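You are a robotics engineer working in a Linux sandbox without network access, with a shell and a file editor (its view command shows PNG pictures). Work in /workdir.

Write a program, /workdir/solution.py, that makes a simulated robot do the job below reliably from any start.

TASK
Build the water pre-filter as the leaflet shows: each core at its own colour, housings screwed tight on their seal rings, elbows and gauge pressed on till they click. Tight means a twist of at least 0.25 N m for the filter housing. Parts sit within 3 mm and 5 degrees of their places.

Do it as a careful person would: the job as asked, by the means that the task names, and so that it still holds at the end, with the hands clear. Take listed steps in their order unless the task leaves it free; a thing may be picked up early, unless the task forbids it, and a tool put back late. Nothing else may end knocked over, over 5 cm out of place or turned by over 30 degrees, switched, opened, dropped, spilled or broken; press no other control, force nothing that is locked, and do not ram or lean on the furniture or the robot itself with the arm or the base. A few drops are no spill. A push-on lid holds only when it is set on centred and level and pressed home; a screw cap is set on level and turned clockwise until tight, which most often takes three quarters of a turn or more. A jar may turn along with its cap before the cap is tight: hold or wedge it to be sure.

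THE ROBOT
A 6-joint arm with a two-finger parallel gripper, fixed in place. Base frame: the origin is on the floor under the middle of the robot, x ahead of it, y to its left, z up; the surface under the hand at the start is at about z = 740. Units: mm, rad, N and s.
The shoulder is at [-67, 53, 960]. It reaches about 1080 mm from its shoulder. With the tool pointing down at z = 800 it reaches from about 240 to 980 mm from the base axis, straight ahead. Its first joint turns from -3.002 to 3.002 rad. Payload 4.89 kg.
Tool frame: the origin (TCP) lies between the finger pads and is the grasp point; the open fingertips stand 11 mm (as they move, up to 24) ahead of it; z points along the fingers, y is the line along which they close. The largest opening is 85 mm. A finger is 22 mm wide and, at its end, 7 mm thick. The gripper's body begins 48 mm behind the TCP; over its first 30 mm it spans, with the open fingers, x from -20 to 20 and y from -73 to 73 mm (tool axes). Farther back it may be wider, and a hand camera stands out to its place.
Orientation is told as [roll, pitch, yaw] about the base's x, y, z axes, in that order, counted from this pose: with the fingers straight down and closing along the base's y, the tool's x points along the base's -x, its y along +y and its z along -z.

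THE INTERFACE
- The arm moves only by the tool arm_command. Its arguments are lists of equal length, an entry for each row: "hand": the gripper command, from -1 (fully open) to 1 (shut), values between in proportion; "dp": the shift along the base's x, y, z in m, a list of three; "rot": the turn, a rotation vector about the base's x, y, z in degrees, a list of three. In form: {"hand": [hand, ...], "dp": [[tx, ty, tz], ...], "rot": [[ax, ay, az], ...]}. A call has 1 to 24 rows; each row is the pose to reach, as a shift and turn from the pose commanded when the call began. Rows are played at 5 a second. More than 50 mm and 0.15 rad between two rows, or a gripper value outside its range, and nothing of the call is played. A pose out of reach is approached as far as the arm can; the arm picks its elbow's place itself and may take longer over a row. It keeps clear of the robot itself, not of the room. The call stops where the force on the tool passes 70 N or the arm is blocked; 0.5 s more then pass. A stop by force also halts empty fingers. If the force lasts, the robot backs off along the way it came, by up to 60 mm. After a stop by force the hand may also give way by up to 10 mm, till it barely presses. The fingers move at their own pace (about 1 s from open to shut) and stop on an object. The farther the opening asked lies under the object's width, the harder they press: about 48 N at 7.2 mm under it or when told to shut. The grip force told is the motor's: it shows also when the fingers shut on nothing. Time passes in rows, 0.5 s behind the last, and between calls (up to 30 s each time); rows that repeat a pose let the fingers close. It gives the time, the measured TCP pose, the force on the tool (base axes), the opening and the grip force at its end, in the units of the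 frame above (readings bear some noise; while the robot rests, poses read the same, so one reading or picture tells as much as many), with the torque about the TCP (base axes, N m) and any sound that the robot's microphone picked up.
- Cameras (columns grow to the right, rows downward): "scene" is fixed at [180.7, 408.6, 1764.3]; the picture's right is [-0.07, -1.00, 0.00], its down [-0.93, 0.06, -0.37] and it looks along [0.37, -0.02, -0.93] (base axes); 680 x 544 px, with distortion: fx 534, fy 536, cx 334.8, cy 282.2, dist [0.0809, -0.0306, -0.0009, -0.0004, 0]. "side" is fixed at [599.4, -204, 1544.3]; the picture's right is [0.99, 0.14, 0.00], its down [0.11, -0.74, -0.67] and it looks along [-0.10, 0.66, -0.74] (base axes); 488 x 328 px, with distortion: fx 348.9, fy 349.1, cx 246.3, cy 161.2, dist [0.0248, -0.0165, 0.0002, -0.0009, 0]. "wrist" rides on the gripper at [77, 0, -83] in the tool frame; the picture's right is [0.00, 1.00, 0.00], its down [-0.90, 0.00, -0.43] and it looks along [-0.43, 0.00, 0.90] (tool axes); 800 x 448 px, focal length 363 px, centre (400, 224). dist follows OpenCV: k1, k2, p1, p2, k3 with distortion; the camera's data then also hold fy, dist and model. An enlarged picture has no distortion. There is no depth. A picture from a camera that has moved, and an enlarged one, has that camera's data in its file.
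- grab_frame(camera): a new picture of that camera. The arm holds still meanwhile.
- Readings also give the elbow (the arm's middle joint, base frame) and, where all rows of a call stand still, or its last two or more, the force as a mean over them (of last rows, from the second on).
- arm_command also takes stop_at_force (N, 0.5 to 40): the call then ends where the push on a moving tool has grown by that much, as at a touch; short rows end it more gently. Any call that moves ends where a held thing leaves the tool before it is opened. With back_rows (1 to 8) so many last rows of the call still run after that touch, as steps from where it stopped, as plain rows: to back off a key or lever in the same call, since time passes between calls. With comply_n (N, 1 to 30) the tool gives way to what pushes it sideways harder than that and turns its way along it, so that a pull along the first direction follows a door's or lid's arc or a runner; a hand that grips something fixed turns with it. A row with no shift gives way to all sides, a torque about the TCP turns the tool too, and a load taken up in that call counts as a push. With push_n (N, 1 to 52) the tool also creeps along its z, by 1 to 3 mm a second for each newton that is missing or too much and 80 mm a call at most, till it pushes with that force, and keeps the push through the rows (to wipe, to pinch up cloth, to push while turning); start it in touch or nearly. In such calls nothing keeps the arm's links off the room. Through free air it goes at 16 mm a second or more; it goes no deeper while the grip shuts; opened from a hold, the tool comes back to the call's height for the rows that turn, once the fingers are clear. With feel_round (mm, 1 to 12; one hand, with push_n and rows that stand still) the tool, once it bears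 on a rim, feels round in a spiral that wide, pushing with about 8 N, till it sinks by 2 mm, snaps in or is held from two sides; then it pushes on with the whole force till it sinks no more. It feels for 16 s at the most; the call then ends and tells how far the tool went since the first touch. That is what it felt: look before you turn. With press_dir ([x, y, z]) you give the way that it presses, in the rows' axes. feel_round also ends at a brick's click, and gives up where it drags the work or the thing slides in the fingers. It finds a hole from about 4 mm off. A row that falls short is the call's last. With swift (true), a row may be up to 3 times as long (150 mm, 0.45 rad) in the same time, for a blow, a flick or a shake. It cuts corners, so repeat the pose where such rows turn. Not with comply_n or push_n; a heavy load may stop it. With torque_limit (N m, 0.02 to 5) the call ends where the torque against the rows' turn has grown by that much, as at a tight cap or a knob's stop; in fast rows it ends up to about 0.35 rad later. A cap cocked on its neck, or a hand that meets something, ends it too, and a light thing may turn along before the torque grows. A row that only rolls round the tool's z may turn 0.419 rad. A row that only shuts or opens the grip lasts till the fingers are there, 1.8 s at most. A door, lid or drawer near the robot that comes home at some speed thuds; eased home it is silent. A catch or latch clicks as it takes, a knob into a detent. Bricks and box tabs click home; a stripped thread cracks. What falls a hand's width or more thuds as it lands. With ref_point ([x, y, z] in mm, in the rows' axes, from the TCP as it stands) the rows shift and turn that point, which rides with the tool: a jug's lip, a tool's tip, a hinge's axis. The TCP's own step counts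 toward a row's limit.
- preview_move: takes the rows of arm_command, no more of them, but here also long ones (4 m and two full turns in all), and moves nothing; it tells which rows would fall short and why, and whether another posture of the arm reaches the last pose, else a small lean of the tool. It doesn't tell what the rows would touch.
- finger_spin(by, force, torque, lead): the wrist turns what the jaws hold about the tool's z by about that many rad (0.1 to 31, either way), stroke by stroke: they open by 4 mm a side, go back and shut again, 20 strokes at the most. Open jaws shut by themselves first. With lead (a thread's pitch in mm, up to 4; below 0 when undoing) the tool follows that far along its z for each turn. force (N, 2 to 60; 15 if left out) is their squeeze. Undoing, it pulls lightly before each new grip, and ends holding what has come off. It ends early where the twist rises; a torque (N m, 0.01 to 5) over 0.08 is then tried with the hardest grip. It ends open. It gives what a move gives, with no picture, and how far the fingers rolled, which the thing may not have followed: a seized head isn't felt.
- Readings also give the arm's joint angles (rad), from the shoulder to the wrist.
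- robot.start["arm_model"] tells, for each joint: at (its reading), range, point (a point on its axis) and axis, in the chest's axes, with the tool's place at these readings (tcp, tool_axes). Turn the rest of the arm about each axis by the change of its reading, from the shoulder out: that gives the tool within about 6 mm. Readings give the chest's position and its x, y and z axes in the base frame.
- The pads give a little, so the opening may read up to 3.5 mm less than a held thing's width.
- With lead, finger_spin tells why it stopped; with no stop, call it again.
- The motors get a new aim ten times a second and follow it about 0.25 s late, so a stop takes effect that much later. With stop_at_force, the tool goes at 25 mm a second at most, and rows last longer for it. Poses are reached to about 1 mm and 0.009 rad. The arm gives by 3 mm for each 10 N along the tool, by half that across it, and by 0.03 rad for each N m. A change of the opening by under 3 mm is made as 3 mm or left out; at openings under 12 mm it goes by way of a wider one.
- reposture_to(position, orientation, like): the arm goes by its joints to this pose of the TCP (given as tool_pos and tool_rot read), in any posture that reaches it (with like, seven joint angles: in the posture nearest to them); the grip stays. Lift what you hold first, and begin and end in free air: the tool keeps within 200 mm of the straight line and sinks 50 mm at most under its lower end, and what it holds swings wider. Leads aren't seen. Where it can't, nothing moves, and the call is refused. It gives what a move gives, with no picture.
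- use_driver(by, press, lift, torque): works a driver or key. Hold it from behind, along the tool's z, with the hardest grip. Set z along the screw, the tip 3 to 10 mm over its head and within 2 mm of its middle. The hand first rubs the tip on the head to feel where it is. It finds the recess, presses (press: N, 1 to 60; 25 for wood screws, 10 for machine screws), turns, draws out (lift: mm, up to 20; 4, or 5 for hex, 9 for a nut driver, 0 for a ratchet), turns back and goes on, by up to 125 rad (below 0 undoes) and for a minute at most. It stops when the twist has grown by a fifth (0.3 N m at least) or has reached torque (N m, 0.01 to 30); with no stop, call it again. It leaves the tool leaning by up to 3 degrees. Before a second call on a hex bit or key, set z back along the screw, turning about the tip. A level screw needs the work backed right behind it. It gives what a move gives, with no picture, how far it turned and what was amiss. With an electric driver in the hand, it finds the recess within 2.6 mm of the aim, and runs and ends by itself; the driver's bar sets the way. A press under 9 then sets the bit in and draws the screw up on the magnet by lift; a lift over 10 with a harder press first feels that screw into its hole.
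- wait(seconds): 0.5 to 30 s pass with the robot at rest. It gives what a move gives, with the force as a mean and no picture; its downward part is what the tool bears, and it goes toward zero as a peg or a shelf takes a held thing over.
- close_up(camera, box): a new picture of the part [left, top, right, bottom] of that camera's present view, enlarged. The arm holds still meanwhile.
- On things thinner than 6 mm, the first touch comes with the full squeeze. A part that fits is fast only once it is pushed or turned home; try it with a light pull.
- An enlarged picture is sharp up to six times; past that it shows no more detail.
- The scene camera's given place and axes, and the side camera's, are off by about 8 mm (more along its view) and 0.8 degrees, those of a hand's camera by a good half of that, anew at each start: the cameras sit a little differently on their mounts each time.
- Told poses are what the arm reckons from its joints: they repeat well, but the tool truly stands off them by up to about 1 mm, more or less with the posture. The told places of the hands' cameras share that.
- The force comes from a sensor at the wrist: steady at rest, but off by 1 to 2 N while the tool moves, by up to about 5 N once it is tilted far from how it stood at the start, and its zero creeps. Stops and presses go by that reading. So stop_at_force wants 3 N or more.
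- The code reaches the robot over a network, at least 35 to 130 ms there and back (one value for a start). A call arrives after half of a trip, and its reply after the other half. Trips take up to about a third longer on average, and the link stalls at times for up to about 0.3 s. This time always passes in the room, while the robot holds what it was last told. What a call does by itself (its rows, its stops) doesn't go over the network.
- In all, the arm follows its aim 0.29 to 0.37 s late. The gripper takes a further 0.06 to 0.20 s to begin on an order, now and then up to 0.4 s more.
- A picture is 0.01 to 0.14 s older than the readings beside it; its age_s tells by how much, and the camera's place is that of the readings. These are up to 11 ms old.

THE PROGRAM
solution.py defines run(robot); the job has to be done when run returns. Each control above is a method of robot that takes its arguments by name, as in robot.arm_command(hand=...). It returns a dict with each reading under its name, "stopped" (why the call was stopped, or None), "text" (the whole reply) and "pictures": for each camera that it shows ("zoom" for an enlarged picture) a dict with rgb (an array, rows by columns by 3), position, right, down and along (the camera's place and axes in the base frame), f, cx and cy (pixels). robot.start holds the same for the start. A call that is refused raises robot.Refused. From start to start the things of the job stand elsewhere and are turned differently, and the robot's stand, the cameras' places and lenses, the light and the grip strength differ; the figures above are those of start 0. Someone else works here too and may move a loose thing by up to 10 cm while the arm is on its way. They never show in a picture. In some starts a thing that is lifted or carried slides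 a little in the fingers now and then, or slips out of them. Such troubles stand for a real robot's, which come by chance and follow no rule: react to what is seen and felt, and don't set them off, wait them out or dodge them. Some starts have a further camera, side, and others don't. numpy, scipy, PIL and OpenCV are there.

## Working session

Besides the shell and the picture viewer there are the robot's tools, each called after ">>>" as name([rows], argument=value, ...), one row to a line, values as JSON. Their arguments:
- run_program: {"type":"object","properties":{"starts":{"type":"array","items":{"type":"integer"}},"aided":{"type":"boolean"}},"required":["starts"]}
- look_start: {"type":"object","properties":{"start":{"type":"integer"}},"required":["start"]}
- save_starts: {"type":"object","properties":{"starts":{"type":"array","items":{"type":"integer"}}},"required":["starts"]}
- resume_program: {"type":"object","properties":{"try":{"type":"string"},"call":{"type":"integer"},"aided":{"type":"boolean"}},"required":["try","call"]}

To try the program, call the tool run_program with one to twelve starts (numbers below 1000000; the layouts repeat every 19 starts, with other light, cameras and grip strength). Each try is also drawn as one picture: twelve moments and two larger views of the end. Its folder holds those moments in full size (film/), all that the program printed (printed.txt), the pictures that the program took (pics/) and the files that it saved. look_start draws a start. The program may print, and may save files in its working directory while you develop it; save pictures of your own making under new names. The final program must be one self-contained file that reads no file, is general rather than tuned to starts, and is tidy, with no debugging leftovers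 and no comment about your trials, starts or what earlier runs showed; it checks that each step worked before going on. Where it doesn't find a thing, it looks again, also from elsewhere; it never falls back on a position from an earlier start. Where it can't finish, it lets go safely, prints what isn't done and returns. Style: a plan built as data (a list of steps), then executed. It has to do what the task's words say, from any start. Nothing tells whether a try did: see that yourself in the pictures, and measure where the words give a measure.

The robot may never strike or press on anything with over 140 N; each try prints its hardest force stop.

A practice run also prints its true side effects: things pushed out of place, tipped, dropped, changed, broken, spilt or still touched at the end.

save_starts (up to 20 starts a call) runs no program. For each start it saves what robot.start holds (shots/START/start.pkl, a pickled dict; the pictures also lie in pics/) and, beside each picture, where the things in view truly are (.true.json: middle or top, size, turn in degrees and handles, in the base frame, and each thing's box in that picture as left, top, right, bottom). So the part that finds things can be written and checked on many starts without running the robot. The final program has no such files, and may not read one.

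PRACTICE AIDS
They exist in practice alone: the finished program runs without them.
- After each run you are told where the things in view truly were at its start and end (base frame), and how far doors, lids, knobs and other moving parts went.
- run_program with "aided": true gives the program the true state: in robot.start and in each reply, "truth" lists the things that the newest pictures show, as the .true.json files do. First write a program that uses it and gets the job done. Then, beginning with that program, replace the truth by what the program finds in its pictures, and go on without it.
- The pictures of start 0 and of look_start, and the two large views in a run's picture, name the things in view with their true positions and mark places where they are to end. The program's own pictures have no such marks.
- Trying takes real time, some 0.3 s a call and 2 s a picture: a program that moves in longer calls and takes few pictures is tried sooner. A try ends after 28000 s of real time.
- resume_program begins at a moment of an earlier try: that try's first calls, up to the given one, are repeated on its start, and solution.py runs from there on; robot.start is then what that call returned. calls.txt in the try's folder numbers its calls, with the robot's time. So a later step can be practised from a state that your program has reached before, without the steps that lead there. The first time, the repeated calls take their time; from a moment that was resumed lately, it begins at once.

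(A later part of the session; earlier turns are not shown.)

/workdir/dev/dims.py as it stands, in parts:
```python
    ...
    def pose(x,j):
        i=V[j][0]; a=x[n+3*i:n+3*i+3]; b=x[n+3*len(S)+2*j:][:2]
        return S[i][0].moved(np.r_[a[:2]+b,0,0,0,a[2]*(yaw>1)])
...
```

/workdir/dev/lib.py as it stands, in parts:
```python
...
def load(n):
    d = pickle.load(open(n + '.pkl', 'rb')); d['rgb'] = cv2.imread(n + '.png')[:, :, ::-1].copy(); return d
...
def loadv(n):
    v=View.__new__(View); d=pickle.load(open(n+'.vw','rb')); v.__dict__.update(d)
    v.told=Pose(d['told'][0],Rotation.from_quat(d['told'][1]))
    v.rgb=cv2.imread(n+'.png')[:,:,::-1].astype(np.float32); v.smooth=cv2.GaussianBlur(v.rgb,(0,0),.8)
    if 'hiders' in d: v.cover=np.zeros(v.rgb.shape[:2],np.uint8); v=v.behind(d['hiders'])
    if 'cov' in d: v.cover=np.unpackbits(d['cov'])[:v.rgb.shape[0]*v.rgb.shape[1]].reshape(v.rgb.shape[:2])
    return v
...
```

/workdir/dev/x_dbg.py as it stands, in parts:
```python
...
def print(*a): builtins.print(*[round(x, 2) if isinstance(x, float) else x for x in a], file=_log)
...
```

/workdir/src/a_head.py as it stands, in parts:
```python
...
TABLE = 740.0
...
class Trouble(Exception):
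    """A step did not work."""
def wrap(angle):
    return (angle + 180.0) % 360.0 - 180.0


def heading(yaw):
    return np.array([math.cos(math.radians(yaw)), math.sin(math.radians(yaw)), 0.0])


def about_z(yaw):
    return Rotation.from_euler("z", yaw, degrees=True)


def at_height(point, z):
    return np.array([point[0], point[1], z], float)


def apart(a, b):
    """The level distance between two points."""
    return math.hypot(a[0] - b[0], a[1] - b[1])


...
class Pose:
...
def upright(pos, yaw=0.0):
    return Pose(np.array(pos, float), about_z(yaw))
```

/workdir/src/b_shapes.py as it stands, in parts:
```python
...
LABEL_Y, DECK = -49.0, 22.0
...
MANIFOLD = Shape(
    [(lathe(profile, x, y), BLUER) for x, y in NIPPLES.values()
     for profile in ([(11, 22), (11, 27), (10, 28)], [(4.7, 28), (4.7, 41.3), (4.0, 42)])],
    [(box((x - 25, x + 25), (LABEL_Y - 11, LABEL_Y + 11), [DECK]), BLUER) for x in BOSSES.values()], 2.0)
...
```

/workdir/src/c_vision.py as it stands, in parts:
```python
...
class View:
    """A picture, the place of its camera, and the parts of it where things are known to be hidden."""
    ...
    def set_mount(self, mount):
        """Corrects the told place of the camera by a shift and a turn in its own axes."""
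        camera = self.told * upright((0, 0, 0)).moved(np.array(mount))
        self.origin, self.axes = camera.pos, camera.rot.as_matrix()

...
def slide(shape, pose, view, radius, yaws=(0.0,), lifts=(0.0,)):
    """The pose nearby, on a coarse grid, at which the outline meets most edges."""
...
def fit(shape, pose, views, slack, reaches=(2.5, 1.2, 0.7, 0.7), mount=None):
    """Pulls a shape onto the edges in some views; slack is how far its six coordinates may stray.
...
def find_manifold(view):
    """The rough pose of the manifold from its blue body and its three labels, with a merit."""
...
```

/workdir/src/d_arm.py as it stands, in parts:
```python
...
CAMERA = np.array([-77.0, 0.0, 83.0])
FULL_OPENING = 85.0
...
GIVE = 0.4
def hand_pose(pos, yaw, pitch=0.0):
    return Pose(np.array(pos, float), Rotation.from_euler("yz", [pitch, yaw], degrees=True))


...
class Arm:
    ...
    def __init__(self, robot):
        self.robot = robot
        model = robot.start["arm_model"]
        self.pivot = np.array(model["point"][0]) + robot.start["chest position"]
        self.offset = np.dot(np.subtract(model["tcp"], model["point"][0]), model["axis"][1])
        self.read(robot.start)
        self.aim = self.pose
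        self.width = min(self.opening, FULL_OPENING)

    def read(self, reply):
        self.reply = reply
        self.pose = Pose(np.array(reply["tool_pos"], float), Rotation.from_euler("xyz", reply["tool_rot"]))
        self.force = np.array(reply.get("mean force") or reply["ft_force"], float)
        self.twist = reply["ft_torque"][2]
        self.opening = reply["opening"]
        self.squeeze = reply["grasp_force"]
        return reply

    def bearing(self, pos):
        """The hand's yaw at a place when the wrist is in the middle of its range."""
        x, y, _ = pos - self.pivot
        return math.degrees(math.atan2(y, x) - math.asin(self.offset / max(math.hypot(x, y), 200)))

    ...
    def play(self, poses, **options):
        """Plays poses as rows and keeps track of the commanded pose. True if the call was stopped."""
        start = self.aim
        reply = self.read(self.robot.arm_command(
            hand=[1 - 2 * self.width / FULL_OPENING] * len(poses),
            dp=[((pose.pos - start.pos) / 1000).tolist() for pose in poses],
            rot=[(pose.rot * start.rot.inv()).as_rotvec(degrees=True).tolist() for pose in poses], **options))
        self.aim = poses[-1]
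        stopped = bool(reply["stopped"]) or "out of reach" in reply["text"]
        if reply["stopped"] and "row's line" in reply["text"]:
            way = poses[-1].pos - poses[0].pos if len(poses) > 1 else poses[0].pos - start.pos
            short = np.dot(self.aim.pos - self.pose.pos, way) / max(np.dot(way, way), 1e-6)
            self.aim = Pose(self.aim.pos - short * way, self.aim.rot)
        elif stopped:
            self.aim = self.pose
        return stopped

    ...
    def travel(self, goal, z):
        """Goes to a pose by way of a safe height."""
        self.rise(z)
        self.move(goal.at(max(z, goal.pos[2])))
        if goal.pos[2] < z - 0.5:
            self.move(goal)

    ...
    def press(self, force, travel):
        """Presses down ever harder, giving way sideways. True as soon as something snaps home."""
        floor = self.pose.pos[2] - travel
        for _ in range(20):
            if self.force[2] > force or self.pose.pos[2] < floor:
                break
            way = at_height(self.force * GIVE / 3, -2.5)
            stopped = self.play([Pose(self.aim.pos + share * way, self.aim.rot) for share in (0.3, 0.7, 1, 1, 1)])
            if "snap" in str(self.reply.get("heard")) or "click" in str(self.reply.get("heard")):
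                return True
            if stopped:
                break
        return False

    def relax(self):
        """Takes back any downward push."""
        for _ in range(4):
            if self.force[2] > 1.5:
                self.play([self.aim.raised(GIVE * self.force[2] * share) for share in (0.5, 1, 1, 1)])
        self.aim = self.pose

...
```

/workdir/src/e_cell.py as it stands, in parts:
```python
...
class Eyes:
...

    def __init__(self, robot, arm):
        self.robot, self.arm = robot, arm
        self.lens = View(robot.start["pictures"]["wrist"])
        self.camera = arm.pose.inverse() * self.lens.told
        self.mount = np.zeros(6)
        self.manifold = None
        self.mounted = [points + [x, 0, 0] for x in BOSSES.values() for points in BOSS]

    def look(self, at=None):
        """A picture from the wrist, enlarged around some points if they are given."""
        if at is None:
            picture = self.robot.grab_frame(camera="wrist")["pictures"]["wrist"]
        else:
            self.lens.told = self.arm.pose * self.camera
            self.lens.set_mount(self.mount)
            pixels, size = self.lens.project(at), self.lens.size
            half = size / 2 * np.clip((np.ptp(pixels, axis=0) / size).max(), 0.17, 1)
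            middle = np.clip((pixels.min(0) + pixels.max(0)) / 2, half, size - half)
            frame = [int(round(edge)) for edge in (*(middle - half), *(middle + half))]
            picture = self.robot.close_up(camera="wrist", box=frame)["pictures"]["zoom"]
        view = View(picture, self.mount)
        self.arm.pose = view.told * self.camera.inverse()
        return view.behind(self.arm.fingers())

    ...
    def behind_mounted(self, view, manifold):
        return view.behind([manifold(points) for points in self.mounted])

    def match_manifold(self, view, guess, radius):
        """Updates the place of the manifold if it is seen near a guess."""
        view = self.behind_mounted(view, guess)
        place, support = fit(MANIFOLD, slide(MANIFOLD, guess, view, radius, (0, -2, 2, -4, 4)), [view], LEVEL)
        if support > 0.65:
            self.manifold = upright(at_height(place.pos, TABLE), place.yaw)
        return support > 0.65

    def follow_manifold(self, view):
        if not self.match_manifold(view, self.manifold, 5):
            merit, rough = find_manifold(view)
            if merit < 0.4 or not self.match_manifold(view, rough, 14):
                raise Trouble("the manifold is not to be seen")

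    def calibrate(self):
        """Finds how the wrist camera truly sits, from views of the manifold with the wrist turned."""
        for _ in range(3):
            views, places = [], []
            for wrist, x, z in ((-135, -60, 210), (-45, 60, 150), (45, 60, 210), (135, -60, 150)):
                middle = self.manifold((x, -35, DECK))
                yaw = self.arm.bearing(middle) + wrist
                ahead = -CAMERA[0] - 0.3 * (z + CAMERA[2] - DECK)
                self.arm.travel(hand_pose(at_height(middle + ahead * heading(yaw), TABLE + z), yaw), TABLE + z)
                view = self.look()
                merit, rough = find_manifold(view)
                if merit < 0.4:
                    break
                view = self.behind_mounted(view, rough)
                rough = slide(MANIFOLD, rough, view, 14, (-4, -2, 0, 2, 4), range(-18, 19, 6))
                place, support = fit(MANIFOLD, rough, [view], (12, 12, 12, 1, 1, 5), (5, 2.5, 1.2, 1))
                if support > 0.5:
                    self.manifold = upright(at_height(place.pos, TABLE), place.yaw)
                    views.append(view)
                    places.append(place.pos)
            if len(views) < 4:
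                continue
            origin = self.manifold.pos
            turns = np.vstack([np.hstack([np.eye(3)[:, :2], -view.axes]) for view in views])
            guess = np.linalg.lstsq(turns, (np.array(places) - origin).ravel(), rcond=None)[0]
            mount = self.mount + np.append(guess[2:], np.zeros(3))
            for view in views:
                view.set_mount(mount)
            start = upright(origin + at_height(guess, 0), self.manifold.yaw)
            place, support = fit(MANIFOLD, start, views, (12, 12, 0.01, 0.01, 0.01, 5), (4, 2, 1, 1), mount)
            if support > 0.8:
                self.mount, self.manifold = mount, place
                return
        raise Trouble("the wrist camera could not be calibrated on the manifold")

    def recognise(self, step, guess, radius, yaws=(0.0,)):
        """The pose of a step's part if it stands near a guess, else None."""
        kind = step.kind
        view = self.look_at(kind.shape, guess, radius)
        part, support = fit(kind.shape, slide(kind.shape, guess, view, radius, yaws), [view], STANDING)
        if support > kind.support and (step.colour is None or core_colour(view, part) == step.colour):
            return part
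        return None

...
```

```bash
cd /workdir; cat src/f_job.py src/g_plan.py dev/x_dbg.py dev/build.sh
```

```text
# ---------------------------------------------------------------------------- parts and steps

@dataclass
class Kind:
    """How one kind of part is found and held."""
    shape: Shape
    signature: tuple    # what makes it stand out in a picture, see spots()
    rest: float         # the height of its foot on its tray
    support: float      # the share of its outline that has to be seen
    opening: float      # of the fingers before the grip
    width: float        # of the part in the fingers
    squeeze: float      # the opening asked for in the grip
    depth: float        # how far the fingertips reach down from its top
    aside: float = 0.0  # from its axis to the grasp point, along the closing line
    sway: float = 2.0   # how far a picture may correct its tilt in the fingers
    yaws: tuple = (0,)  # the turns at which to look for it


RINGS = Kind(RING, (redness, [(26, 14)], [([(12, 14), (36, 14)], 0.6)], 0.03),
             rest=12, support=0.7, opening=18, width=6, squeeze=0, depth=3.4, aside=24.8)
CORES = Kind(CORE, (whiteness, [(10, 89), (14, 89)], [([(2, 89)], 0.5), ([(25, 89)], 0.6)], 0.04),
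             rest=4, support=0.7, opening=56, width=36, squeeze=32, depth=30)
HOUSINGS = Kind(HOUSING, (tint, [(18, 15), (18, 50), (18, 90)], [([(38, 15), (38, 90)], 0.55), ([(70, 50)], 0.75)], 0.02),
                rest=4, support=0.45, opening=76, width=56, squeeze=50, depth=24, sway=0.1)
ELBOWS = Kind(ELBOW, (whiteness, [(5, 30)], [([(26, 30)], 0.85)], 0.1),
              rest=4, support=0.75, opening=45, width=28, squeeze=0, depth=15, aside=5, yaws=range(0, 360, 12))
GAUGES = Kind(GAUGE, (whiteness, [(7, 40), (12, 40)], [([(24, 40)], 0.85)], 0.1),
              rest=4, support=0.65, opening=55, width=38, squeeze=0, depth=15, yaws=range(0, 360, 4))


@dataclass
class Step:
    """One part and its place. Turns are counted from the manifold's own yaw."""
    name: str
    kind: Kind
    place: tuple        # x and y on the manifold
    seat: float         # the height of its foot when it is home
    put_on: object      # the method of Builder that puts it there
    hand_turns: tuple   # the hand's turns at which it has room there, the best first
    colour: str = None


# ---------------------------------------------------------------------------- building

CLEAR = TABLE + 160.0
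SURVEY_HEIGHT = TABLE + 340.0
LIFT = 40.0
ATTEMPTS = 4
TIGHT = 0.6
PITCH = 3.0
FULL_TURN = 360 * (BOSS_TOP - HOUSING_SEAT) / PITCH
SCREWING_OPENING = 68.0
# Places to look from, as azimuth and radius relative to the manifold.
VIEWPOINTS = ((24, 70), (-24, 70), (22, -60), (-22, -60), (0, -120), (36, 20), (-32, -20), (24, 170), (-22, 150))


class Builder:
    """Fetches the parts and puts them on the manifold."""

    def __init__(self, robot):
        self.robot = robot
        self.arm = Arm(robot)
        self.eyes = Eyes(robot, self.arm)
        self.viewpoints = list(VIEWPOINTS)
        self.crowd = []
        self.held = None
        self.hand_turn = 0.0

    def prepare(self):
        views = [View(picture) for picture in self.robot.start["pictures"].values()]
        merit, self.eyes.manifold = max((find_manifold(view) for view in views), key=lambda found: found[0])
        self.eyes.calibrate()

    def do(self, step):
        for attempt in range(ATTEMPTS):
            try:
                if self.held is None:
                    self.pick(step, self.find(step))
                self.carry(step)
                step.put_on(self, step)
                self.eyes.mounted += step.kind.shape.placed(upright((*step.place, step.seat)))
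                self.clear()
                return
            except Trouble as trouble:
                reason = trouble
                self.recover(step)
        raise reason

    def clear(self):
        """Rises until the fingers, and what they hold, are above everything on the table."""
        self.arm.rise(CLEAR + (25 if self.held is None else -self.held.pos[2]))

    def recover(self, step):
        self.arm.relax()
        if self.held is not None and not self.holds(step.kind):
            self.held = None
        if self.held is None:
            self.arm.grip(max(self.arm.width, self.arm.opening + 8))
        self.clear()

    def target(self, step, height):
        return self.eyes.manifold((*step.place, height))

    # ------------------------------------------------------------------------ fetching

    def on_manifold(self, point):
        x, y, _ = self.eyes.manifold.inverse()(point)
        return abs(x) < 165 and abs(y + 11) < 60

    def find(self, step):
        """Looks for the part from one viewpoint after another."""
        kind, middle = step.kind, self.eyes.manifold.pos
        for viewpoint in list(self.viewpoints):
            azimuth = math.degrees(math.atan2(middle[1], middle[0])) + viewpoint[0]
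            place = heading(azimuth) * min(apart(middle, (0, 0)) + viewpoint[1], 860)
            self.arm.travel(hand_pose(at_height(place, SURVEY_HEIGHT), azimuth), SURVEY_HEIGHT)
            view = self.eyes.behind_mounted(self.eyes.look(), self.eyes.manifold)
            found = [spot for spot in spots(view, kind.signature, 8) if not self.on_manifold(spot)]
            for spot in found[:5]:
                part = self.eyes.recognise(step, upright(at_height(spot, TABLE + kind.rest)), 9 + kind.shape.height / 7,
                                           kind.yaws)
                if part is not None:
                    self.viewpoints.sort(key=lambda other: other != viewpoint)
                    self.crowd = [other for other in found[:3] + spots(view, CORES.signature, 3)
                                  if apart(other, part.pos) > 30]
                    return part
        raise Trouble("the part was not found")

    def grasps(self, step, part):
        """Possible grasps of a part, as the hand's pose and its later turn over the manifold."""
        kind = step.kind
        z = part.pos[2] + kind.shape.height - kind.depth + tip_length(kind.width)
        if kind is ELBOWS:
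            for turn in step.hand_turns:
                skew = math.radians(abs(wrap(2 * turn)) / 2)
                aside = (19 * math.cos(skew) + 8.5 * math.sin(skew) - 9) / 2 * np.sign(math.cos(math.radians(turn)))
                yaw = part.yaw + turn
                yield hand_pose(at_height(part.pos + aside * heading(yaw + 90), z), yaw), turn
        elif kind is GAUGES:
            for turn in step.hand_turns:
                yield hand_pose(at_height(part.pos, z), part.yaw + turn), turn
        else:
            others = self.crowd + [self.eyes.manifold((x, 0, 0)) for x in BOSSES.values()]

            def room(hand):
                gap = min(apart(hand((x, 0, 0)), other) for x in (-80, 60) for other in others)
                return min(gap, 90) - 0.1 * abs(self.arm.wrist(hand))

            for pitch in range(0, -30, -3):
                hands = [hand_pose(at_height(part.pos + kind.aside * heading(yaw + 90), z), yaw, pitch)
                         for yaw in self.arm.bearing(part.pos) + np.arange(-120, 121, 15)]
                for hand in sorted(hands, key=room, reverse=True):
                    for turn in step.hand_turns:
                        yield hand, turn

    def grasp(self, step, part):
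        """The first grasp that the arm can lift from, with the wrist in its range here and over the manifold."""
        arm = self.arm
        for hand, turn in self.grasps(step, part):
            there = hand_pose(self.target(step, 0), self.eyes.manifold.yaw + turn)
            wrist = max(abs(arm.wrist(hand)), abs(arm.wrist(there))) + hand.tilt / 2
            if wrist < WRIST_RANGE - 2 and arm.reaches(hand.raised(LIFT)):
                return hand, turn
        raise Trouble("the part is out of reach")

    def pick(self, step, part):
        arm, kind = self.arm, step.kind
        arm.width = kind.opening
        part = upright(part.pos, part.yaw)
        hand, self.hand_turn = self.grasp(step, part)
        grasp = part.inverse() * hand
        arm.travel(hand.at(CLEAR + 25), CLEAR + 25)
        for radius, above in ((14, kind.depth + 15), (6, 0)):
            seen = self.eyes.recognise(step, part, radius)
            if seen is None:
                raise Trouble("the part is no longer where it was")
            part = upright(seen.pos, seen.yaw if len(kind.yaws) > 1 else part.yaw)
            arm.approach((part * grasp).raised(above))
        arm.grip(kind.squeeze)
        self.held = arm.pose.inverse() * part
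        self.check_grip(kind)
        arm.rise(arm.aim.pos[2] + LIFT, 8)
        self.clear()
        self.check_held(kind)

    def holds(self, kind):
        return abs(self.arm.opening - kind.width) < 3.6 and self.arm.squeeze > 3

    def check_grip(self, kind):
        if not self.holds(kind):
            raise Trouble("the part is not in the fingers")

    def check_held(self, kind):
        """Sees how the part sits in the fingers now."""
        self.check_grip(kind)
        held = self.eyes.in_fingers(kind, self.held)
        if held is None:
            raise Trouble("the part is not seen in the fingers")
        self.held = held

    # ------------------------------------------------------------------------ placing

    def foot(self):
        """The height of the held part's foot above the table."""
        return (self.arm.pose * self.held).pos[2] - TABLE

    def hand_over(self, step, height):
        """The hand's pose that holds the part upright over its place."""
        turn = self.hand_turn + self.held.yaw if len(step.kind.yaws) == 1 else 0.0
        return upright(self.target(step, height), self.eyes.manifold.yaw + turn) * self.held.inverse()

    def carry(self, step):
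        """Takes the part over the manifold, and looks where that is now."""
        arm = self.arm
        for _ in range(3):
            place = self.target(step, 0)
            over = self.hand_over(step, CLEAR - TABLE)
            arm.move(hand_pose(over.pos, over.yaw))
            self.check_held(step.kind)
            self.eyes.follow_manifold(self.look_past(step.kind))
            if apart(place, self.target(step, 0)) < 15:
                return
        raise Trouble("the manifold does not stay in its place")

    def look_past(self, kind):
        return self.eyes.look().behind(kind.shape.placed(self.arm.pose * self.held))

    def present(self, step, height):
        """Brings the part over its place with its foot at a height, and sees that it is there."""
        arm = self.arm
        for _ in range(3):
            arm.approach(self.hand_over(step, height))
            self.check_held(step.kind)
            if not self.eyes.match_manifold(self.look_past(step.kind), self.eyes.manifold, 3):
                raise Trouble("the manifold is no longer where it was")
            goal = self.hand_over(step, height)
            if np.linalg.norm(goal.pos - arm.pose.pos) < 4:
                arm.centre(goal)
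                return
        raise Trouble("the part could not be brought over its place")

    def sink(self, height, step=CREEP, force=4.0):
        """Lowers the held part until its foot is at a height. True if it met something before."""
        return self.arm.lower(self.foot() - height, step, force)

    def release(self, opening):
        self.arm.grip(opening)
        self.held = None

    def seen_on(self, step):
        """How the part sits relative to its place, seen from just above. None if it is not there."""
        place = upright(self.target(step, step.seat), self.eyes.manifold.yaw)
        view = self.eyes.look_at(step.kind.shape, place, 8)
        if step.kind is RINGS:
            view = view.behind([self.eyes.manifold(THREAD + [*step.place, 0])])
        part, support = fit(step.kind.shape, place, [view], (2, 2, 6, 3, 3, 6), (4, 2.5, 1.2, 0.7))
        return place.inverse() * part if support > step.kind.support - 0.1 else None

    def put_ring(self, step):
        arm = self.arm
        self.present(step, BOSS_TOP + 7)
        arm.lower(arm.pose.pos[2] - tip_length(0) - (TABLE + BOSS_TOP + 1.3))
        self.release(10)
        arm.rise(arm.aim.pos[2] + 45, 10)
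        ring = self.seen_on(step)
        print("ring", ring and (ring.pos, ring.tilt))
        if ring is None or np.linalg.norm(ring.pos) > 2.5 or ring.tilt > 4:
            raise Trouble("the ring does not lie on its seat")

    def put_core(self, step):
        self.present(step, SPIGOT_TOP + 6)
        if self.sink(SPIGOT_TOP - 4):
            self.arm.feel_round()
        if self.sink(step.seat + 3, 1) or not self.sink(step.seat - 5):
            raise Trouble("the core did not go onto its spigot")
        print("core foot", self.foot())
        self.release(50)
        self.arm.rise(self.arm.aim.pos[2] + 45, 10)
        core = self.seen_on(step)
        print("core", core and (core.pos, core.tilt))
        if core is None or np.linalg.norm(core.pos) > 2.5 or core.tilt > 4:
            raise Trouble("the core does not stand on its seat")

    def put_housing(self, step):
        self.present(step, BOSS_TOP + 8)
        if not self.sink(BOSS_TOP - 5):
            raise Trouble("the housing did not meet its thread")
        print("housing foot", self.foot())
        self.release(SCREWING_OPENING)
        self.screw(step)

    def regrip(self, step, turned):
        """Takes the housing anew with the wrist wound back."""
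        arm = self.arm
        arm.grip(SCREWING_OPENING)
        arm.aim = arm.pose
        top = BOSS_TOP + HOUSING.height - PITCH * min(turned, FULL_TURN) / 360
        middle = self.target(step, top - HOUSINGS.depth + tip_length(HOUSINGS.width))
        arm.move(hand_pose(middle, arm.bearing(middle) + WRIST_RANGE - 1))
        arm.grip(HOUSINGS.squeeze)
        self.check_grip(HOUSINGS)

    def screw(self, step):
        """Turns the housing clockwise, stroke by stroke, until it is tight."""
        arm, turned, sunk, fine, tight = self.arm, 0.0, 0.0, 0, 0
        self.regrip(step, turned)
        while tight < 2:
            if turned > FULL_TURN + 500:
                raise Trouble("the housing does not get tight")
            room = arm.wrist(arm.aim) + WRIST_RANGE
            if room < 12:
                self.regrip(step, turned)
                continue
            before, height = arm.wrist(arm.pose), arm.pose.pos[2]
            if fine:
                arm.turn([0.75, 0.75, 0, 0])
                fine, tight = fine - 1, tight + 1 if arm.twist > TIGHT else 0
            else:
                pace, room = (20, min(room, FULL_TURN - 100 - turned)) if turned < FULL_TURN - 125 else (5, room)
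                count = min(math.ceil(room / pace), 24)
                if arm.turn([min(room / count, pace)] * count, push_n=8, torque_limit=0.3):
                    fine = 20
            turned += before - arm.wrist(arm.pose)
            sunk += height - arm.pose.pos[2]
            print("screw", turned, sunk, arm.twist, arm.force)
        arm.grip(SCREWING_OPENING)
        arm.aim = arm.pose
        if turned < FULL_TURN - 300:
            raise Trouble("the housing got tight too early")

    def put_fitting(self, step):
        arm = self.arm
        self.present(step, NIPPLE_TOP + 7)
        for _ in range(3):
            self.sink(step.seat - 3)
            if self.foot() < step.seat + 5:
                break
            arm.feel_round()
        else:
            raise Trouble("the fitting did not go onto its nipple")
        print("fitting foot", self.foot())
        snapped = arm.press(56, 7)
        print("pressed", snapped, self.foot(), arm.force)
        arm.relax()
        self.release(step.kind.opening)
        arm.rise(arm.aim.pos[2] + 25, 10)
        fitting = self.seen_on(step)
        print("fitting", fitting and (fitting.pos, fitting.tilt, fitting.yaw))
        if not snapped:
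            raise Trouble("the fitting did not click")


# ---------------------------------------------------------------------------- the plan

LABEL_SIDE = (90, 65, 115)
PLAN = (
    [Step(f"seal ring at the {colour} label", RINGS, (x, 0), RING_SEAT, Builder.put_ring, LABEL_SIDE)
     for colour, x in BOSSES.items()]
    + [Step(f"{colour} core", CORES, (x, 0), BOSS_TOP, Builder.put_core, LABEL_SIDE, colour)
       for colour, x in BOSSES.items()]
    + [Step(f"housing over the {colour} core", HOUSINGS, (x, 0), HOUSING_SEAT, Builder.put_housing, LABEL_SIDE)
       for colour, x in BOSSES.items()]
    + [Step("elbow at IN", ELBOWS, NIPPLES["IN"], NIPPLE_SEAT, Builder.put_fitting, (0, 20, -20)),
       Step("elbow at OUT", ELBOWS, NIPPLES["OUT"], NIPPLE_SEAT, Builder.put_fitting, (180, 160, 200)),
       Step("pressure gauge", GAUGES, NIPPLES["GAUGE"], NIPPLE_SEAT, Builder.put_fitting, (65, 85, 45))])


def run(robot):
    builder = Builder(robot)
    builder.prepare()
    for step in PLAN:
        builder.do(step)


# ======== DEV ONLY
import pickle, builtins, traceback, sys, time
_log = open('log.txt', 'w', buffering=1)
def say(*a): builtins.print(*a); print(*a)
def print(*a): builtins.print(*[round(x, 2) if isinstance(x, float) else x for x in a], file=_log)
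np.set_printoptions(precision=2, suppress=True, linewidth=170)
_N = [0]; _B = [None]; _calls = [0]
def keep(name, view, extra=None):
    cv2.imwrite(name + '.png', view.rgb[:, :, ::-1].astype(np.uint8))
    d = {k: v for k, v in view.__dict__.items() if k not in ('rgb', 'smooth', 'told', 'cover')}
    d['told'] = (view.told.pos, view.told.rot.as_quat()); d['extra'] = extra; d['cov'] = np.packbits(view.cover)
    pickle.dump(d, open(name + '.vw', 'wb'))
_fit = fit
def fit(shape, pose, views, slack, *a, **k):
    P, s = _fit(shape, pose, views, slack, *a, **k)
    nm = ([n for n, v in globals().items() if v is shape and n.isupper()] + ['X'])[0]; _N[0] += 1
    name = f'f{_N[0]:03d}_{nm}'
    print(f'   {name} {sys._getframe(1).f_code.co_name} sup {s:.2f}', P.pos, 'd', P.pos - pose.pos, f'yaw {P.yaw:.1f} tilt {P.tilt:.1f}')
    keep(name, views[-1], (pose.pos, pose.rot.as_quat(), P.pos, P.rot.as_quat(), s, slack))
    return P, s
_ch = Builder.check_held
def _check_held(self, kind):
    _ch(self, kind); print('  held', self.held.pos, self.held.rot.as_euler('xyz', degrees=True), 'op', self.arm.opening, self.arm.squeeze)
Builder.check_held = _check_held
_do = Builder.do
def _do2(self, step):
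    _B[0] = self; print('==', step.name, 't', self.arm.reply['clock'], 'call', _calls[0]); _do(self, step)
Builder.do = _do2
_T = Trouble.__init__
def _T2(self, *a): _T(self, *a); print('!! TROUBLE', a, 'call', _calls[0])
Trouble.__init__ = _T2
class Spy:
    def __init__(s, r): s.r = r; s.start = r.start; s.Refused = r.Refused; s.last = None
    def __getattr__(s, n):
        def f(**k):
            o = getattr(s.r, n)(**k); _calls[0] += 1
            if o.get('pictures') and o.get('truth'): s.last = o.get('truth')
            if o.get('stopped') or o.get('heard'):
                print('  #', _calls[0], str(o.get('stopped'))[:70], 'heard', o.get('heard'), o.get('tool_pos'), 'F', o.get('ft_force'), 'op', o.get('opening'))
            return o
        return f
_run = run
def run(robot):
    try: (globals().get('xrun') or _run)(Spy(robot))
    except Exception: say(traceback.format_exc()[-900:])
#!/bin/bash
# build.sh [extra files...]
cd /workdir; cat src/[a-y]_*.py "$@" > solution.py; python -m py_compile solution.py
```

```bash
cd /workdir; ls runs | tail -8; grep -v '^   f\|held' runs/019_start5/log.txt | cut -c1-150 | head -150
```

```text
015_start7
016_start7
017_start16
017_start3
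018_start16
018_start3
019_start17
019_start5
== seal ring at the white label t 27.2 call 9
ring (array([ 0.19, -1.18, -0.1 ]), 0.714433432310525)
== seal ring at the orange label t 83.5 call 41
ring (array([ 0.26, -0.07, -0.02]), 0.7982635536436351)
== seal ring at the black label t 134.8 call 71
ring (array([ 0.27, -0.86, -0.06]), 0.8006199712226804)
== white core t 187.9 call 103
  # 133 stopped in row 15: the force on the tool changed by as much as was ask heard None [443.9, 552.5, 867.4] F [1.0, 1.5, 0.2] op 36.1
!! TROUBLE ('the core did not go onto its spigot',) call 133
  # 144 stopped in row 24: the force on the tool changed by as much as was ask heard None [443.2, 552.6, 885.3] F [-1.3, -0.8, 1.9] op 36.1
  # 147 stopped in row 13: the force on the tool changed by as much as was ask heard None [444.6, 553.6, 864.8] F [-1.1, -0.1, 1.7] op 36.1
core foot 47.22
core (array([-0.19, -0.48, -0.23]), 0.3815627356998168)
== orange core t 274.1 call 151
  # 178 stopped in row 9: the force on the tool changed by as much as was aske heard None [495.8, 617.1, 875.1] F [-0.2, 0.0, -0.3] op 34.8
!! TROUBLE ('the core did not go onto its spigot',) call 178
  # 193 stopped in row 13: the force on the tool changed by as much as was ask heard None [495.1, 617.3, 871.3] F [-0.3, 0.4, 0.2] op 34.8
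!! TROUBLE ('the core did not go onto its spigot',) call 193
  # 204 stopped in row 24: the force on the tool changed by as much as was ask heard None [494.5, 616.2, 884.4] F [-0.8, 0.2, 1.0] op 34.3
  # 207 stopped in row 8: the force on the tool changed by as much as was aske heard None [495.7, 618.4, 863.7] F [-0.7, -0.5, 0.6] op 34.3
core foot 46.63
core (array([ 0.06,  0.15, -0.35]), 0.37148167985028296)
== black core t 380.1 call 211
  # 241 stopped in row 16: the force on the tool changed by as much as was ask heard None [548.6, 679.9, 865.3] F [0.1, 0.9, 1.0] op 35.2
core foot 47.55
core (array([-0.79, -0.21, -0.4 ]), 0.3808848533388879)
== housing over the white core t 439.0 call 245
  # 276 stopped in row 21: the force on the tool changed by as much as was ask heard None [443.4, 553.4, 885.2] F [0.0, 0.4, -0.8] op 55.7
housing foot 48.33
screw 341.07 2.6 0.04 [-1.  -0.6  6.8]
screw 682.13 5.5 0.05 [-1.4 -4.7  7.3]
screw 979.48 8.2 0.04 [-2.8 -2.3  6.9]
screw 1022.65 8.5 0.05 [-0.4 -2.1  8.9]
  # 306 stopped in row 15: the torque grew by the amount asked; the commanded  heard None [444.2, 553.3, 875.0] F [-0.6, -0.2, 1.9] op 56.8
screw 1085.37 9.1 -0.09 [-0.6 -0.2  1.9]
screw 1086.4 9.1 0.14 [-0.22  0.72  0.87]
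screw 1087.66 9.1 0.14 [-0.39  0.16  0.45]
screw 1089.09 9.1 0.29 [-0.03  0.08  0.7 ]
screw 1090.43 9.1 0.41 [ 0.74 -0.52  0.2 ]
screw 1092.22 9.3 0.34 [ 1.62 -4.14  0.15]
screw 1093.52 9.4 0.12 [ 1.61 -2.86  0.58]
screw 1095.69 9.6 0.31 [-0.82 -1.36  0.31]
screw 1096.68 9.6 0.31 [-0.44  0.1   0.36]
screw 1098.29 9.5 0.21 [-0.53 -0.06  0.34]
screw 1099.21 9.6 0.45 [-0.47  0.01  0.82]
screw 1100.5 9.7 0.59 [-3.07 -0.83  0.84]
screw 1101.86 9.7 0.76 [-0.36 -0.56  0.92]
screw 1103.08 9.7 0.85 [-0.52  0.37 -0.11]
== housing over the orange core t 599.2 call 321
  # 347 stopped in row 22: the force on the tool changed by as much as was ask heard None [494.1, 616.5, 885.6] F [-0.1, -0.1, 0.4] op 55.7
housing foot 49.23
screw 340.87 2.8 0.04 [-0.9 -0.5  6.2]
screw 681.79 5.5 0.05 [-1.8 -1.9  7.8]
screw 980.1 8.0 0.06 [-2.1 -0.1  6.2]
screw 1023.01 8.4 0.05 [-2.2 -0.6  7.6]
  # 377 stopped in row 14: the torque grew by the amount asked; the commanded  heard None [495.2, 616.5, 873.9] F [-1.0, -2.1, 2.3] op 56.8
screw 1083.81 9.4 -0.12 [-1.  -2.1  2.3]
screw 1084.44 9.4 0.18 [-0.6  -0.52  1.3 ]
screw 1085.93 9.5 0.26 [-0.56 -0.68  0.97]
screw 1087.01 9.5 0.36 [-0.41 -0.53  0.64]
screw 1088.58 9.5 0.39 [ 0.27 -3.96  0.75]
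screw 1090.34 9.6 0.35 [-0.08 -3.3   0.62]
screw 1091.62 9.5 0.3 [-0.9  -4.58  0.35]
screw 1093.21 9.6 0.12 [ 0.4  -2.91  0.17]
screw 1094.89 9.6 0.36 [-0.84 -0.25  0.02]
screw 1096.27 9.6 0.32 [-0.34  0.04  0.21]
screw 1097.66 9.4 0.56 [-0.72  0.01  0.25]
screw 1098.75 9.5 0.61 [-0.6  -0.32  0.33]
screw 1099.88 9.6 0.61 [-0.07 -0.86  0.25]
== housing over the black core t 751.2 call 391
  # 419 stopped in row 24: the force on the tool changed by as much as was ask heard None [540.5, 682.5, 887.1] F [0.1, -0.3, -0.3] op 56.8
housing foot 48.01
screw 340.68 2.9 0.06 [-2.  -0.8  6.9]
screw 681.36 5.8 0.07 [-1.6 -1.4  6.8]
screw 980.27 8.4 0.06 [-1.2 -1.   7.3]
screw 1022.67 8.8 0.06 [-2.4 -0.6  6.4]
  # 449 stopped in row 15: the torque grew by the amount asked; the commanded  heard None [547.0, 679.3, 874.9] F [-1.1, 0.4, -0.2] op 55.2
screw 1091.7 9.7 -0.63 [-1.1  0.4 -0.2]
screw 1091.47 9.8 0.28 [-0.55 -0.17  0.51]
screw 1092.05 9.9 0.72 [-0.61 -0.65  0.02]
screw 1093.37 10.1 0.93 [-0.51 -0.39 -0.07]
== elbow at IN t 892.4 call 454
  # 479 stopped in row 5: the force on the tool changed by as much as was aske heard None [398.4, 510.5, 823.1] F [-1.5, -0.1, -0.3] op 27.9
  # 482 stopped in row 7: the force on the tool changed by as much as was aske heard None [400.1, 511.0, 810.2] F [-1.2, -0.1, -0.4] op 27.9
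fitting foot 28.21
  # 487 None heard snap [399.4, 510.3, 808.8] F [-3.6, -5.0, 24.9] op 27.9
pressed True 26.79 [-3.49 -4.98 24.99]
fitting (array([ 0.47, -0.27, -0.18]), 1.082603280206556, -0.34143847690288)
== elbow at OUT t 966.2 call 493
  # 521 stopped in row 18: the force on the tool changed by as much as was ask heard None [579.8, 730.1, 815.3] F [-0.8, 0.2, -0.3] op 28.8
  # 524 stopped in row 13: the force on the tool changed by as much as was ask heard None [577.8, 732.6, 810.8] F [-3.8, -0.4, -0.4] op 28.8
fitting foot 29.06
  # 532 None heard snap [578.4, 732.5, 808.8] F [1.6, -2.5, 28.1] op 28.8
pressed True 27.11 [ 1.69 -2.57 28.16]
fitting (array([0.09, 1.72, 0.35]), 0.7632950572338552, -1.1013434439367416)
== pressure gauge t 1067.1 call 542
  # 577 stopped in row 24: the force on the tool changed by as much as was ask heard None [441.4, 480.2, 824.6] F [-0.3, 0.0, 0.3] op 35.2
  # 580 stopped in row 5: the force on the tool changed by as much as was aske heard None [439.5, 479.7, 813.2] F [-0.2, 2.6, -0.8] op 35.2
fitting foot 29.4
  # 586 None heard snap [439.3, 480.7, 811.4] F [-2.0, 1.8, 28.2] op 35.2
pressed True 27.59 [-2.55  1.58 28.87]
fitting (array([-1.2 ,  3.11, -0.11]), 0.09075646273786785, -0.06547071990769382)
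```

View /workdir/start0/pics/000_scene.png

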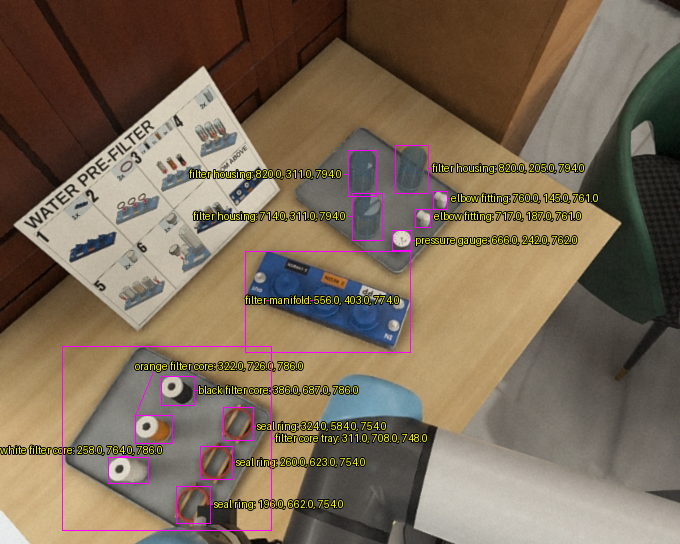

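```bash
cd /workdir; cp -r src src_019; python - <<'EOF'
import re
def sub(path, old, new):
    s = open(path).read()
    assert s.count(old) == 1, (path, old, s.count(old))
    open(path, 'w').write(s.replace(old, new))

sub('src/a_head.py', '''def about_z(yaw):''', '''def azimuth(point):
    return math.degrees(math.atan2(point[1], point[0]))


def about_z(yaw):''')

# arm
sub('src/d_arm.py', '''        self.read(robot.start)
        self.aim = self.pose
        self.width = min(self.opening, FULL_OPENING)

''', '''        self.read(robot.start)
        self.aim = self.pose
        self.width = min(self.opening, FULL_OPENING)
        self.clicked = False

    def call(self, control, **arguments):
        """Uses one of the robot's controls, and listens for a click meanwhile."""
        try:
            reply = getattr(self.robot, control)(**arguments)
        except self.robot.Refused as refusal:
            raise Trouble(f"{control} was refused: {refusal}") from refusal
        self.clicked |= any(sound in str(reply.get("heard")) for sound in ("snap", "click"))
        return reply

''')
sub('src/d_arm.py', '''        reply = self.read(self.robot.arm_command(
            hand=''', '''        reply = self.read(self.call(
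            "arm_command", hand=''')
sub('src/d_arm.py', '''        """Presses down ever harder, giving way sideways. True as soon as something snaps home."""
        floor = self.pose.pos[2] - travel
        for _ in range(20):
            if self.force[2] > force or self.pose.pos[2] < floor:
                break
            way = at_height(self.force * GIVE / 3, -2.5)
            stopped = self.play([Pose(self.aim.pos + share * way, self.aim.rot) for share in (0.3, 0.7, 1, 1, 1)])
            if "snap" in str(self.reply.get("heard")) or "click" in str(self.reply.get("heard")):
                return True
            if stopped:
                break
        return False
''', '''        """Presses down ever harder, giving way sideways, until something clicks; then lets up."""
        floor = self.pose.pos[2] - travel
        for _ in range(20):
            if self.clicked or self.force[2] > force or self.pose.pos[2] < floor:
                break
            way = at_height(self.force * GIVE / 3, -2.5)
            if self.play([Pose(self.aim.pos + share * way, self.aim.rot) for share in (0.3, 0.7, 1, 1, 1)]):
                break
        self.relax()
''')

# eyes
sub('src/e_cell.py', '''    def __init__(self, robot, arm):
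        self.robot, self.arm = robot, arm
        self.lens = View(robot.start["pictures"]["wrist"])''', '''    def __init__(self, arm, picture):
        self.arm = arm
        self.lens = View(picture)''')
sub('src/e_cell.py', '''self.robot.grab_frame(camera="wrist")''', '''self.arm.call("grab_frame", camera="wrist")''')
sub('src/e_cell.py', '''self.robot.close_up(camera="wrist", box=frame)''', '''self.arm.call("close_up", camera="wrist", box=frame)''')
s = open('src/e_cell.py').read()
a, b = s.index('    def follow_manifold'), s.index('    def recognise')
s = s[:a] + '''    def follow_manifold(self, view):
        """Updates the place of the manifold if it is seen anywhere in a view."""
        if self.match_manifold(view, self.manifold, 5):
            return True
        rough = find_manifold(view)
        return rough is not None and self.match_manifold(view, rough, 14)

    def calibrate(self):
        """Finds how the wrist camera truly sits, from views of the manifold with the wrist turned."""
        views, places = [], []
        for wrist, x, z in ((-135, -60, 210), (-45, 60, 150), (45, 60, 210), (135, -60, 150)):
            middle = self.manifold((x, -35, DECK))
            yaw = self.arm.bearing(middle) + wrist
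            ahead = -CAMERA[0] - 0.3 * (z + CAMERA[2] - DECK)
            self.arm.travel(hand_pose(at_height(middle + ahead * heading(yaw), TABLE + z), yaw), TABLE + z)
            view = self.look()
            rough = find_manifold(view)
            if rough is None:
                return False
            view = self.behind_mounted(view, rough)
            rough = slide(MANIFOLD, rough, view, 14, (-4, -2, 0, 2, 4), range(-18, 19, 6))
            place, support = fit(MANIFOLD, rough, [view], (12, 12, 12, 1, 1, 5), (5, 2.5, 1.2, 1))
            if support < 0.5:
                return False
            self.manifold = upright(at_height(place.pos, TABLE), place.yaw)
            views.append(view)
            places.append(place.pos)
        origin = self.manifold.pos
        turns = np.vstack([np.hstack([np.eye(3)[:, :2], -view.axes]) for view in views])
        guess = np.linalg.lstsq(turns, (np.array(places) - origin).ravel(), rcond=None)[0]
        mount = self.mount + np.append(guess[2:], np.zeros(3))
        for view in views:
            view.set_mount(mount)
        start = upright(origin + at_height(guess, 0), self.manifold.yaw)
        place, support = fit(MANIFOLD, start, views, (12, 12, 0.01, 0.01, 0.01, 5), (4, 2, 1, 1), mount)
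        if support > 0.8:
            self.mount, self.manifold = mount, place
        return support > 0.8

''' + s[b:]
open('src/e_cell.py', 'w').write(s)
EOF
cat dev/lib.py; cat dev/x_a.py
```

```text
import glob,pickle,json,sys,time
for _f in sorted(glob.glob('/workdir/src/[a-y]_*.py')):
    exec(compile(open(_f).read(),_f,'exec'))
np.set_printoptions(precision=2, suppress=True, linewidth=170)
def load(n):
    d = pickle.load(open(n + '.pkl', 'rb')); d['rgb'] = cv2.imread(n + '.png')[:, :, ::-1].copy(); return d
def draw(view, items, k=1):
    im=cv2.resize(view.rgb[:,:,::-1].astype(np.uint8),None,fx=k,fy=k,interpolation=cv2.INTER_CUBIC)
    for shape,pose,col in items:
        P,N,C=contour(shape,pose,view)
        if len(P):
          for u in view.project(pose(P)): cv2.circle(im,tuple(np.round(((u+.5)*k-.5)*16).astype(int)),12,col,-1,cv2.LINE_AA,4)
    return im
def tile(ims,cols,out,sc=1):
    h=max(i.shape[0] for i in ims); w=max(i.shape[1] for i in ims); L=[]
    for i in ims:
        c=np.zeros((h,w,3),np.uint8); c[:i.shape[0],:i.shape[1]]=i; L.append(cv2.resize(c,None,fx=sc,fy=sc,interpolation=cv2.INTER_AREA) if sc!=1 else c)
    while len(L)%cols: L.append(np.zeros_like(L[0]))
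    cv2.imwrite(out,np.vstack([np.hstack(L[i:i+cols]) for i in range(0,len(L),cols)]))
def label(im,t):
    cv2.putText(im,t,(4,16),0,.55,(0,0,0),3); cv2.putText(im,t,(4,16),0,.55,(0,255,255),1); return im
def truth(s):
    T={}
    for k in (s%19,s%19+19):
      for c in ('scene','side','wrist'):
        for t in json.load(open(f'/workdir/shots/{k}/pics/000_{c}.true.json'))['things']: T[(t['name'],tuple(t['centre']))]=t
    return list(T.values())
def loadj(n):
    d = json.load(open(n + '.json')); d['rgb'] = cv2.imread(n + '.png')[:, :, ::-1].copy(); return d
def loadv(n):
    v=View.__new__(View); d=pickle.load(open(n+'.vw','rb')); v.__dict__.update(d)
    v.told=Pose(d['told'][0],Rotation.from_quat(d['told'][1]))
    v.rgb=cv2.imread(n+'.png')[:,:,::-1].astype(np.float32); v.smooth=cv2.GaussianBlur(v.rgb,(0,0),.8)
    if 'hiders' in d: v.cover=np.zeros(v.rgb.shape[:2],np.uint8); v=v.behind(d['hiders'])
    if 'cov' in d: v.cover=np.unpackbits(d['cov'])[:v.rgb.shape[0]*v.rgb.shape[1]].reshape(v.rgb.shape[:2])
    return v
def outline(im,view,solids,col=(0,255,0)):
    for P in solids: cv2.polylines(im,[cv2.convexHull(np.clip(view.project(P),-5000,5000).round().astype(np.int32))],True,col,1)
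    return im
def put(self, step):
    arm = self.arm
    self.present(step, NIPPLE_TOP + 9)
    loc = lambda: about_z(-arm.pose.yaw).apply((arm.pose * self.held).pos - self.target(step, 0))
    print('miss', loc(), 'call', _calls[0])
    r = self.sink(NIPPLE_SEAT - 3)
    print('touch', r, loc(), arm.force, 'call', _calls[0])
    if self.foot() > 38:
        t = arm.reply['clock']; r = arm.push(10, feel_round=3)
        print('felt', r['text'].split('clock')[0], r['clock'] - t, r['ft_force'], loc(), arm.force)
    for i in range(30):
        if self.foot() > 36: break
        arm.play([arm.aim.raised(-d) for d in (0.5, 1, 1, 1)])
        print('  press', loc(), arm.force, arm.reply.get('heard'))
        if arm.reply.get('heard') or arm.force[2] > 44 or self.foot() < 20: break
    arm.relax()
    for i in range(3):
        arm.play([arm.aim.raised(d) for d in (0.5, 1, 1, 1)]); print('  pull', loc(), arm.force)
    arm.play([arm.aim.raised(-3)] * 3)
    self.release(step.kind.opening)
def xrun(robot):
    b = Builder(robot); b.prepare(); b.viewpoints = b.viewpoints[1:] + b.viewpoints[:1]
    for step in PLAN[9:]:
        step.put_on = put
        if step.name == 'elbow at OUT': step.hand_turns = (200, 160)
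        try: b.do(step)
        except Trouble: b.arm.grip(60); b.clear()
```

```bash
cd /workdir; cat > dev/t13.py <<'EOF'
import sys, glob, pickle
exec(open('/workdir/dev/lib.py').read())
for run in sys.argv[1:]:
    out = []
    for f in sorted(glob.glob(f'runs/{run}/f*_MANIFOLD.vw')):
        v = loadv(f[:-3])
        if isinstance(v, tuple): v = v[0]
        e = pickle.load(open(f, 'rb'))['extra']
        P = Pose(e[2], Rotation.from_quat(e[3]))
        m, r = find_manifold(v)
        out.append('%s z%.0f s%.2f m%.2f d%.0f y%.0f' % (f[-16:-12], v.origin[2] - 740, e[4], m, apart(r.pos, P.pos), wrap(r.yaw - P.yaw)))
    print(run, ' | '.join(out))
EOF
python dev/t13.py 019_start5 019_start17
```

```text
019_start5 f001 z293 s0.92 m0.56 d3 y-0 | f002 z233 s0.96 m0.60 d4 y-0 | f003 z294 s0.95 m0.61 d3 y-0 | f004 z233 s0.94 m0.58 d3 y-0 | f005 z224 s0.94 m0.57 d2 y-0 | f011 z260 s0.95 m0.69 d1 y-0 | f013 z155 s0.95 m0.41 d2 y-0 | f020 z261 s0.93 m0.72 d3 y-0 | f022 z155 s0.90 m0.60 d0 y-0 | f029 z259 s0.89 m0.71 d0 y-0 | f031 z155 s0.95 m0.56 d0 y-0 | f039 z311 s0.94 m0.73 d2 y-0 | f041 z197 s0.94 m0.57 d2 y-0 | f043 z312 s0.94 m0.71 d2 y-0 | f045 z196 s0.95 m0.55 d2 y-0 | f053 z311 s0.93 m0.69 d3 y-0 | f055 z211 s0.89 m0.70 d1 y-0 | f057 z312 s0.94 m0.70 d3 y-0 | f059 z211 s0.89 m0.70 d1 y-0 | f061 z311 s0.94 m0.71 d0 y-0 | f063 z211 s0.89 m0.68 d2 y-0 | f070 z312 s0.93 m0.68 d2 y-0 | f077 z221 s0.97 m0.65 d1 y-0 | f085 z331 s0.96 m0.69 d2 y-0 | f092 z227 s0.97 m0.64 d1 y-0 | f098 z330 s0.94 m0.67 d2 y-0 | f100 z227 s0.90 m0.63 d2 y-0 | f111 z332 s0.95 m0.63 d2 y-0 | f118 z227 s0.96 m0.59 d1 y-0 | f120 z234 s0.97 m0.64 d2 y-0 | f126 z276 s0.96 m0.24 d136 y-56 | f128 z168 s0.98 m0.23 d132 y-50 | f140 z281 s0.99 m0.43 d3 y-0 | f147 z168 s1.00 m0.24 d143 y-105 | f154 z277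 s0.96 m0.62 d3 y-1 | f156 z167 s0.96 m0.45 d3 y-1
019_start17 f001 z294 s0.96 m0.61 d1 y1 | f002 z234 s0.91 m0.62 d3 y1 | f003 z294 s0.96 m0.67 d2 y1 | f004 z234 s0.90 m0.54 d2 y1 | f005 z233 s0.93 m0.54 d2 y0 | f011 z269 s0.94 m0.65 d2 y0 | f013 z163 s0.95 m0.41 d2 y0 | f020 z268 s0.92 m0.67 d2 y0 | f022 z164 s0.91 m0.61 d2 y0 | f029 z269 s0.90 m0.66 d2 y0 | f031 z164 s0.94 m0.57 d0 y0 | f043 z320 s0.94 m0.66 d1 y0 | f045 z235 s0.95 m0.63 d3 y0 | f052 z320 s0.93 m0.67 d0 y0 | f054 z234 s0.90 m0.65 d2 y0 | f061 z320 s0.92 m0.64 d2 y0 | f063 z235 s0.92 m0.63 d2 y0 | f079 z340 s0.95 m0.63 d3 y0 | f086 z236 s0.96 m0.62 d3 y0 | f092 z339 s0.93 m0.64 d1 y0 | f099 z236 s0.91 m0.64 d1 y-0 | f115 z339 s0.95 m0.62 d3 y0 | f117 z231 s0.97 m0.61 d0 y0 | f123 z286 s0.99 m0.19 d144 y-90 | f130 z177 s0.88 m0.14 d119 y-100 | f137 z286 s1.00 m0.27 d133 y-95 | f139 z176 s0.98 m0.24 d158 y-95 | f146 z289 s1.00 m0.56 d2 y0 | f148 z179 s1.00 m0.43 d3 y0
```

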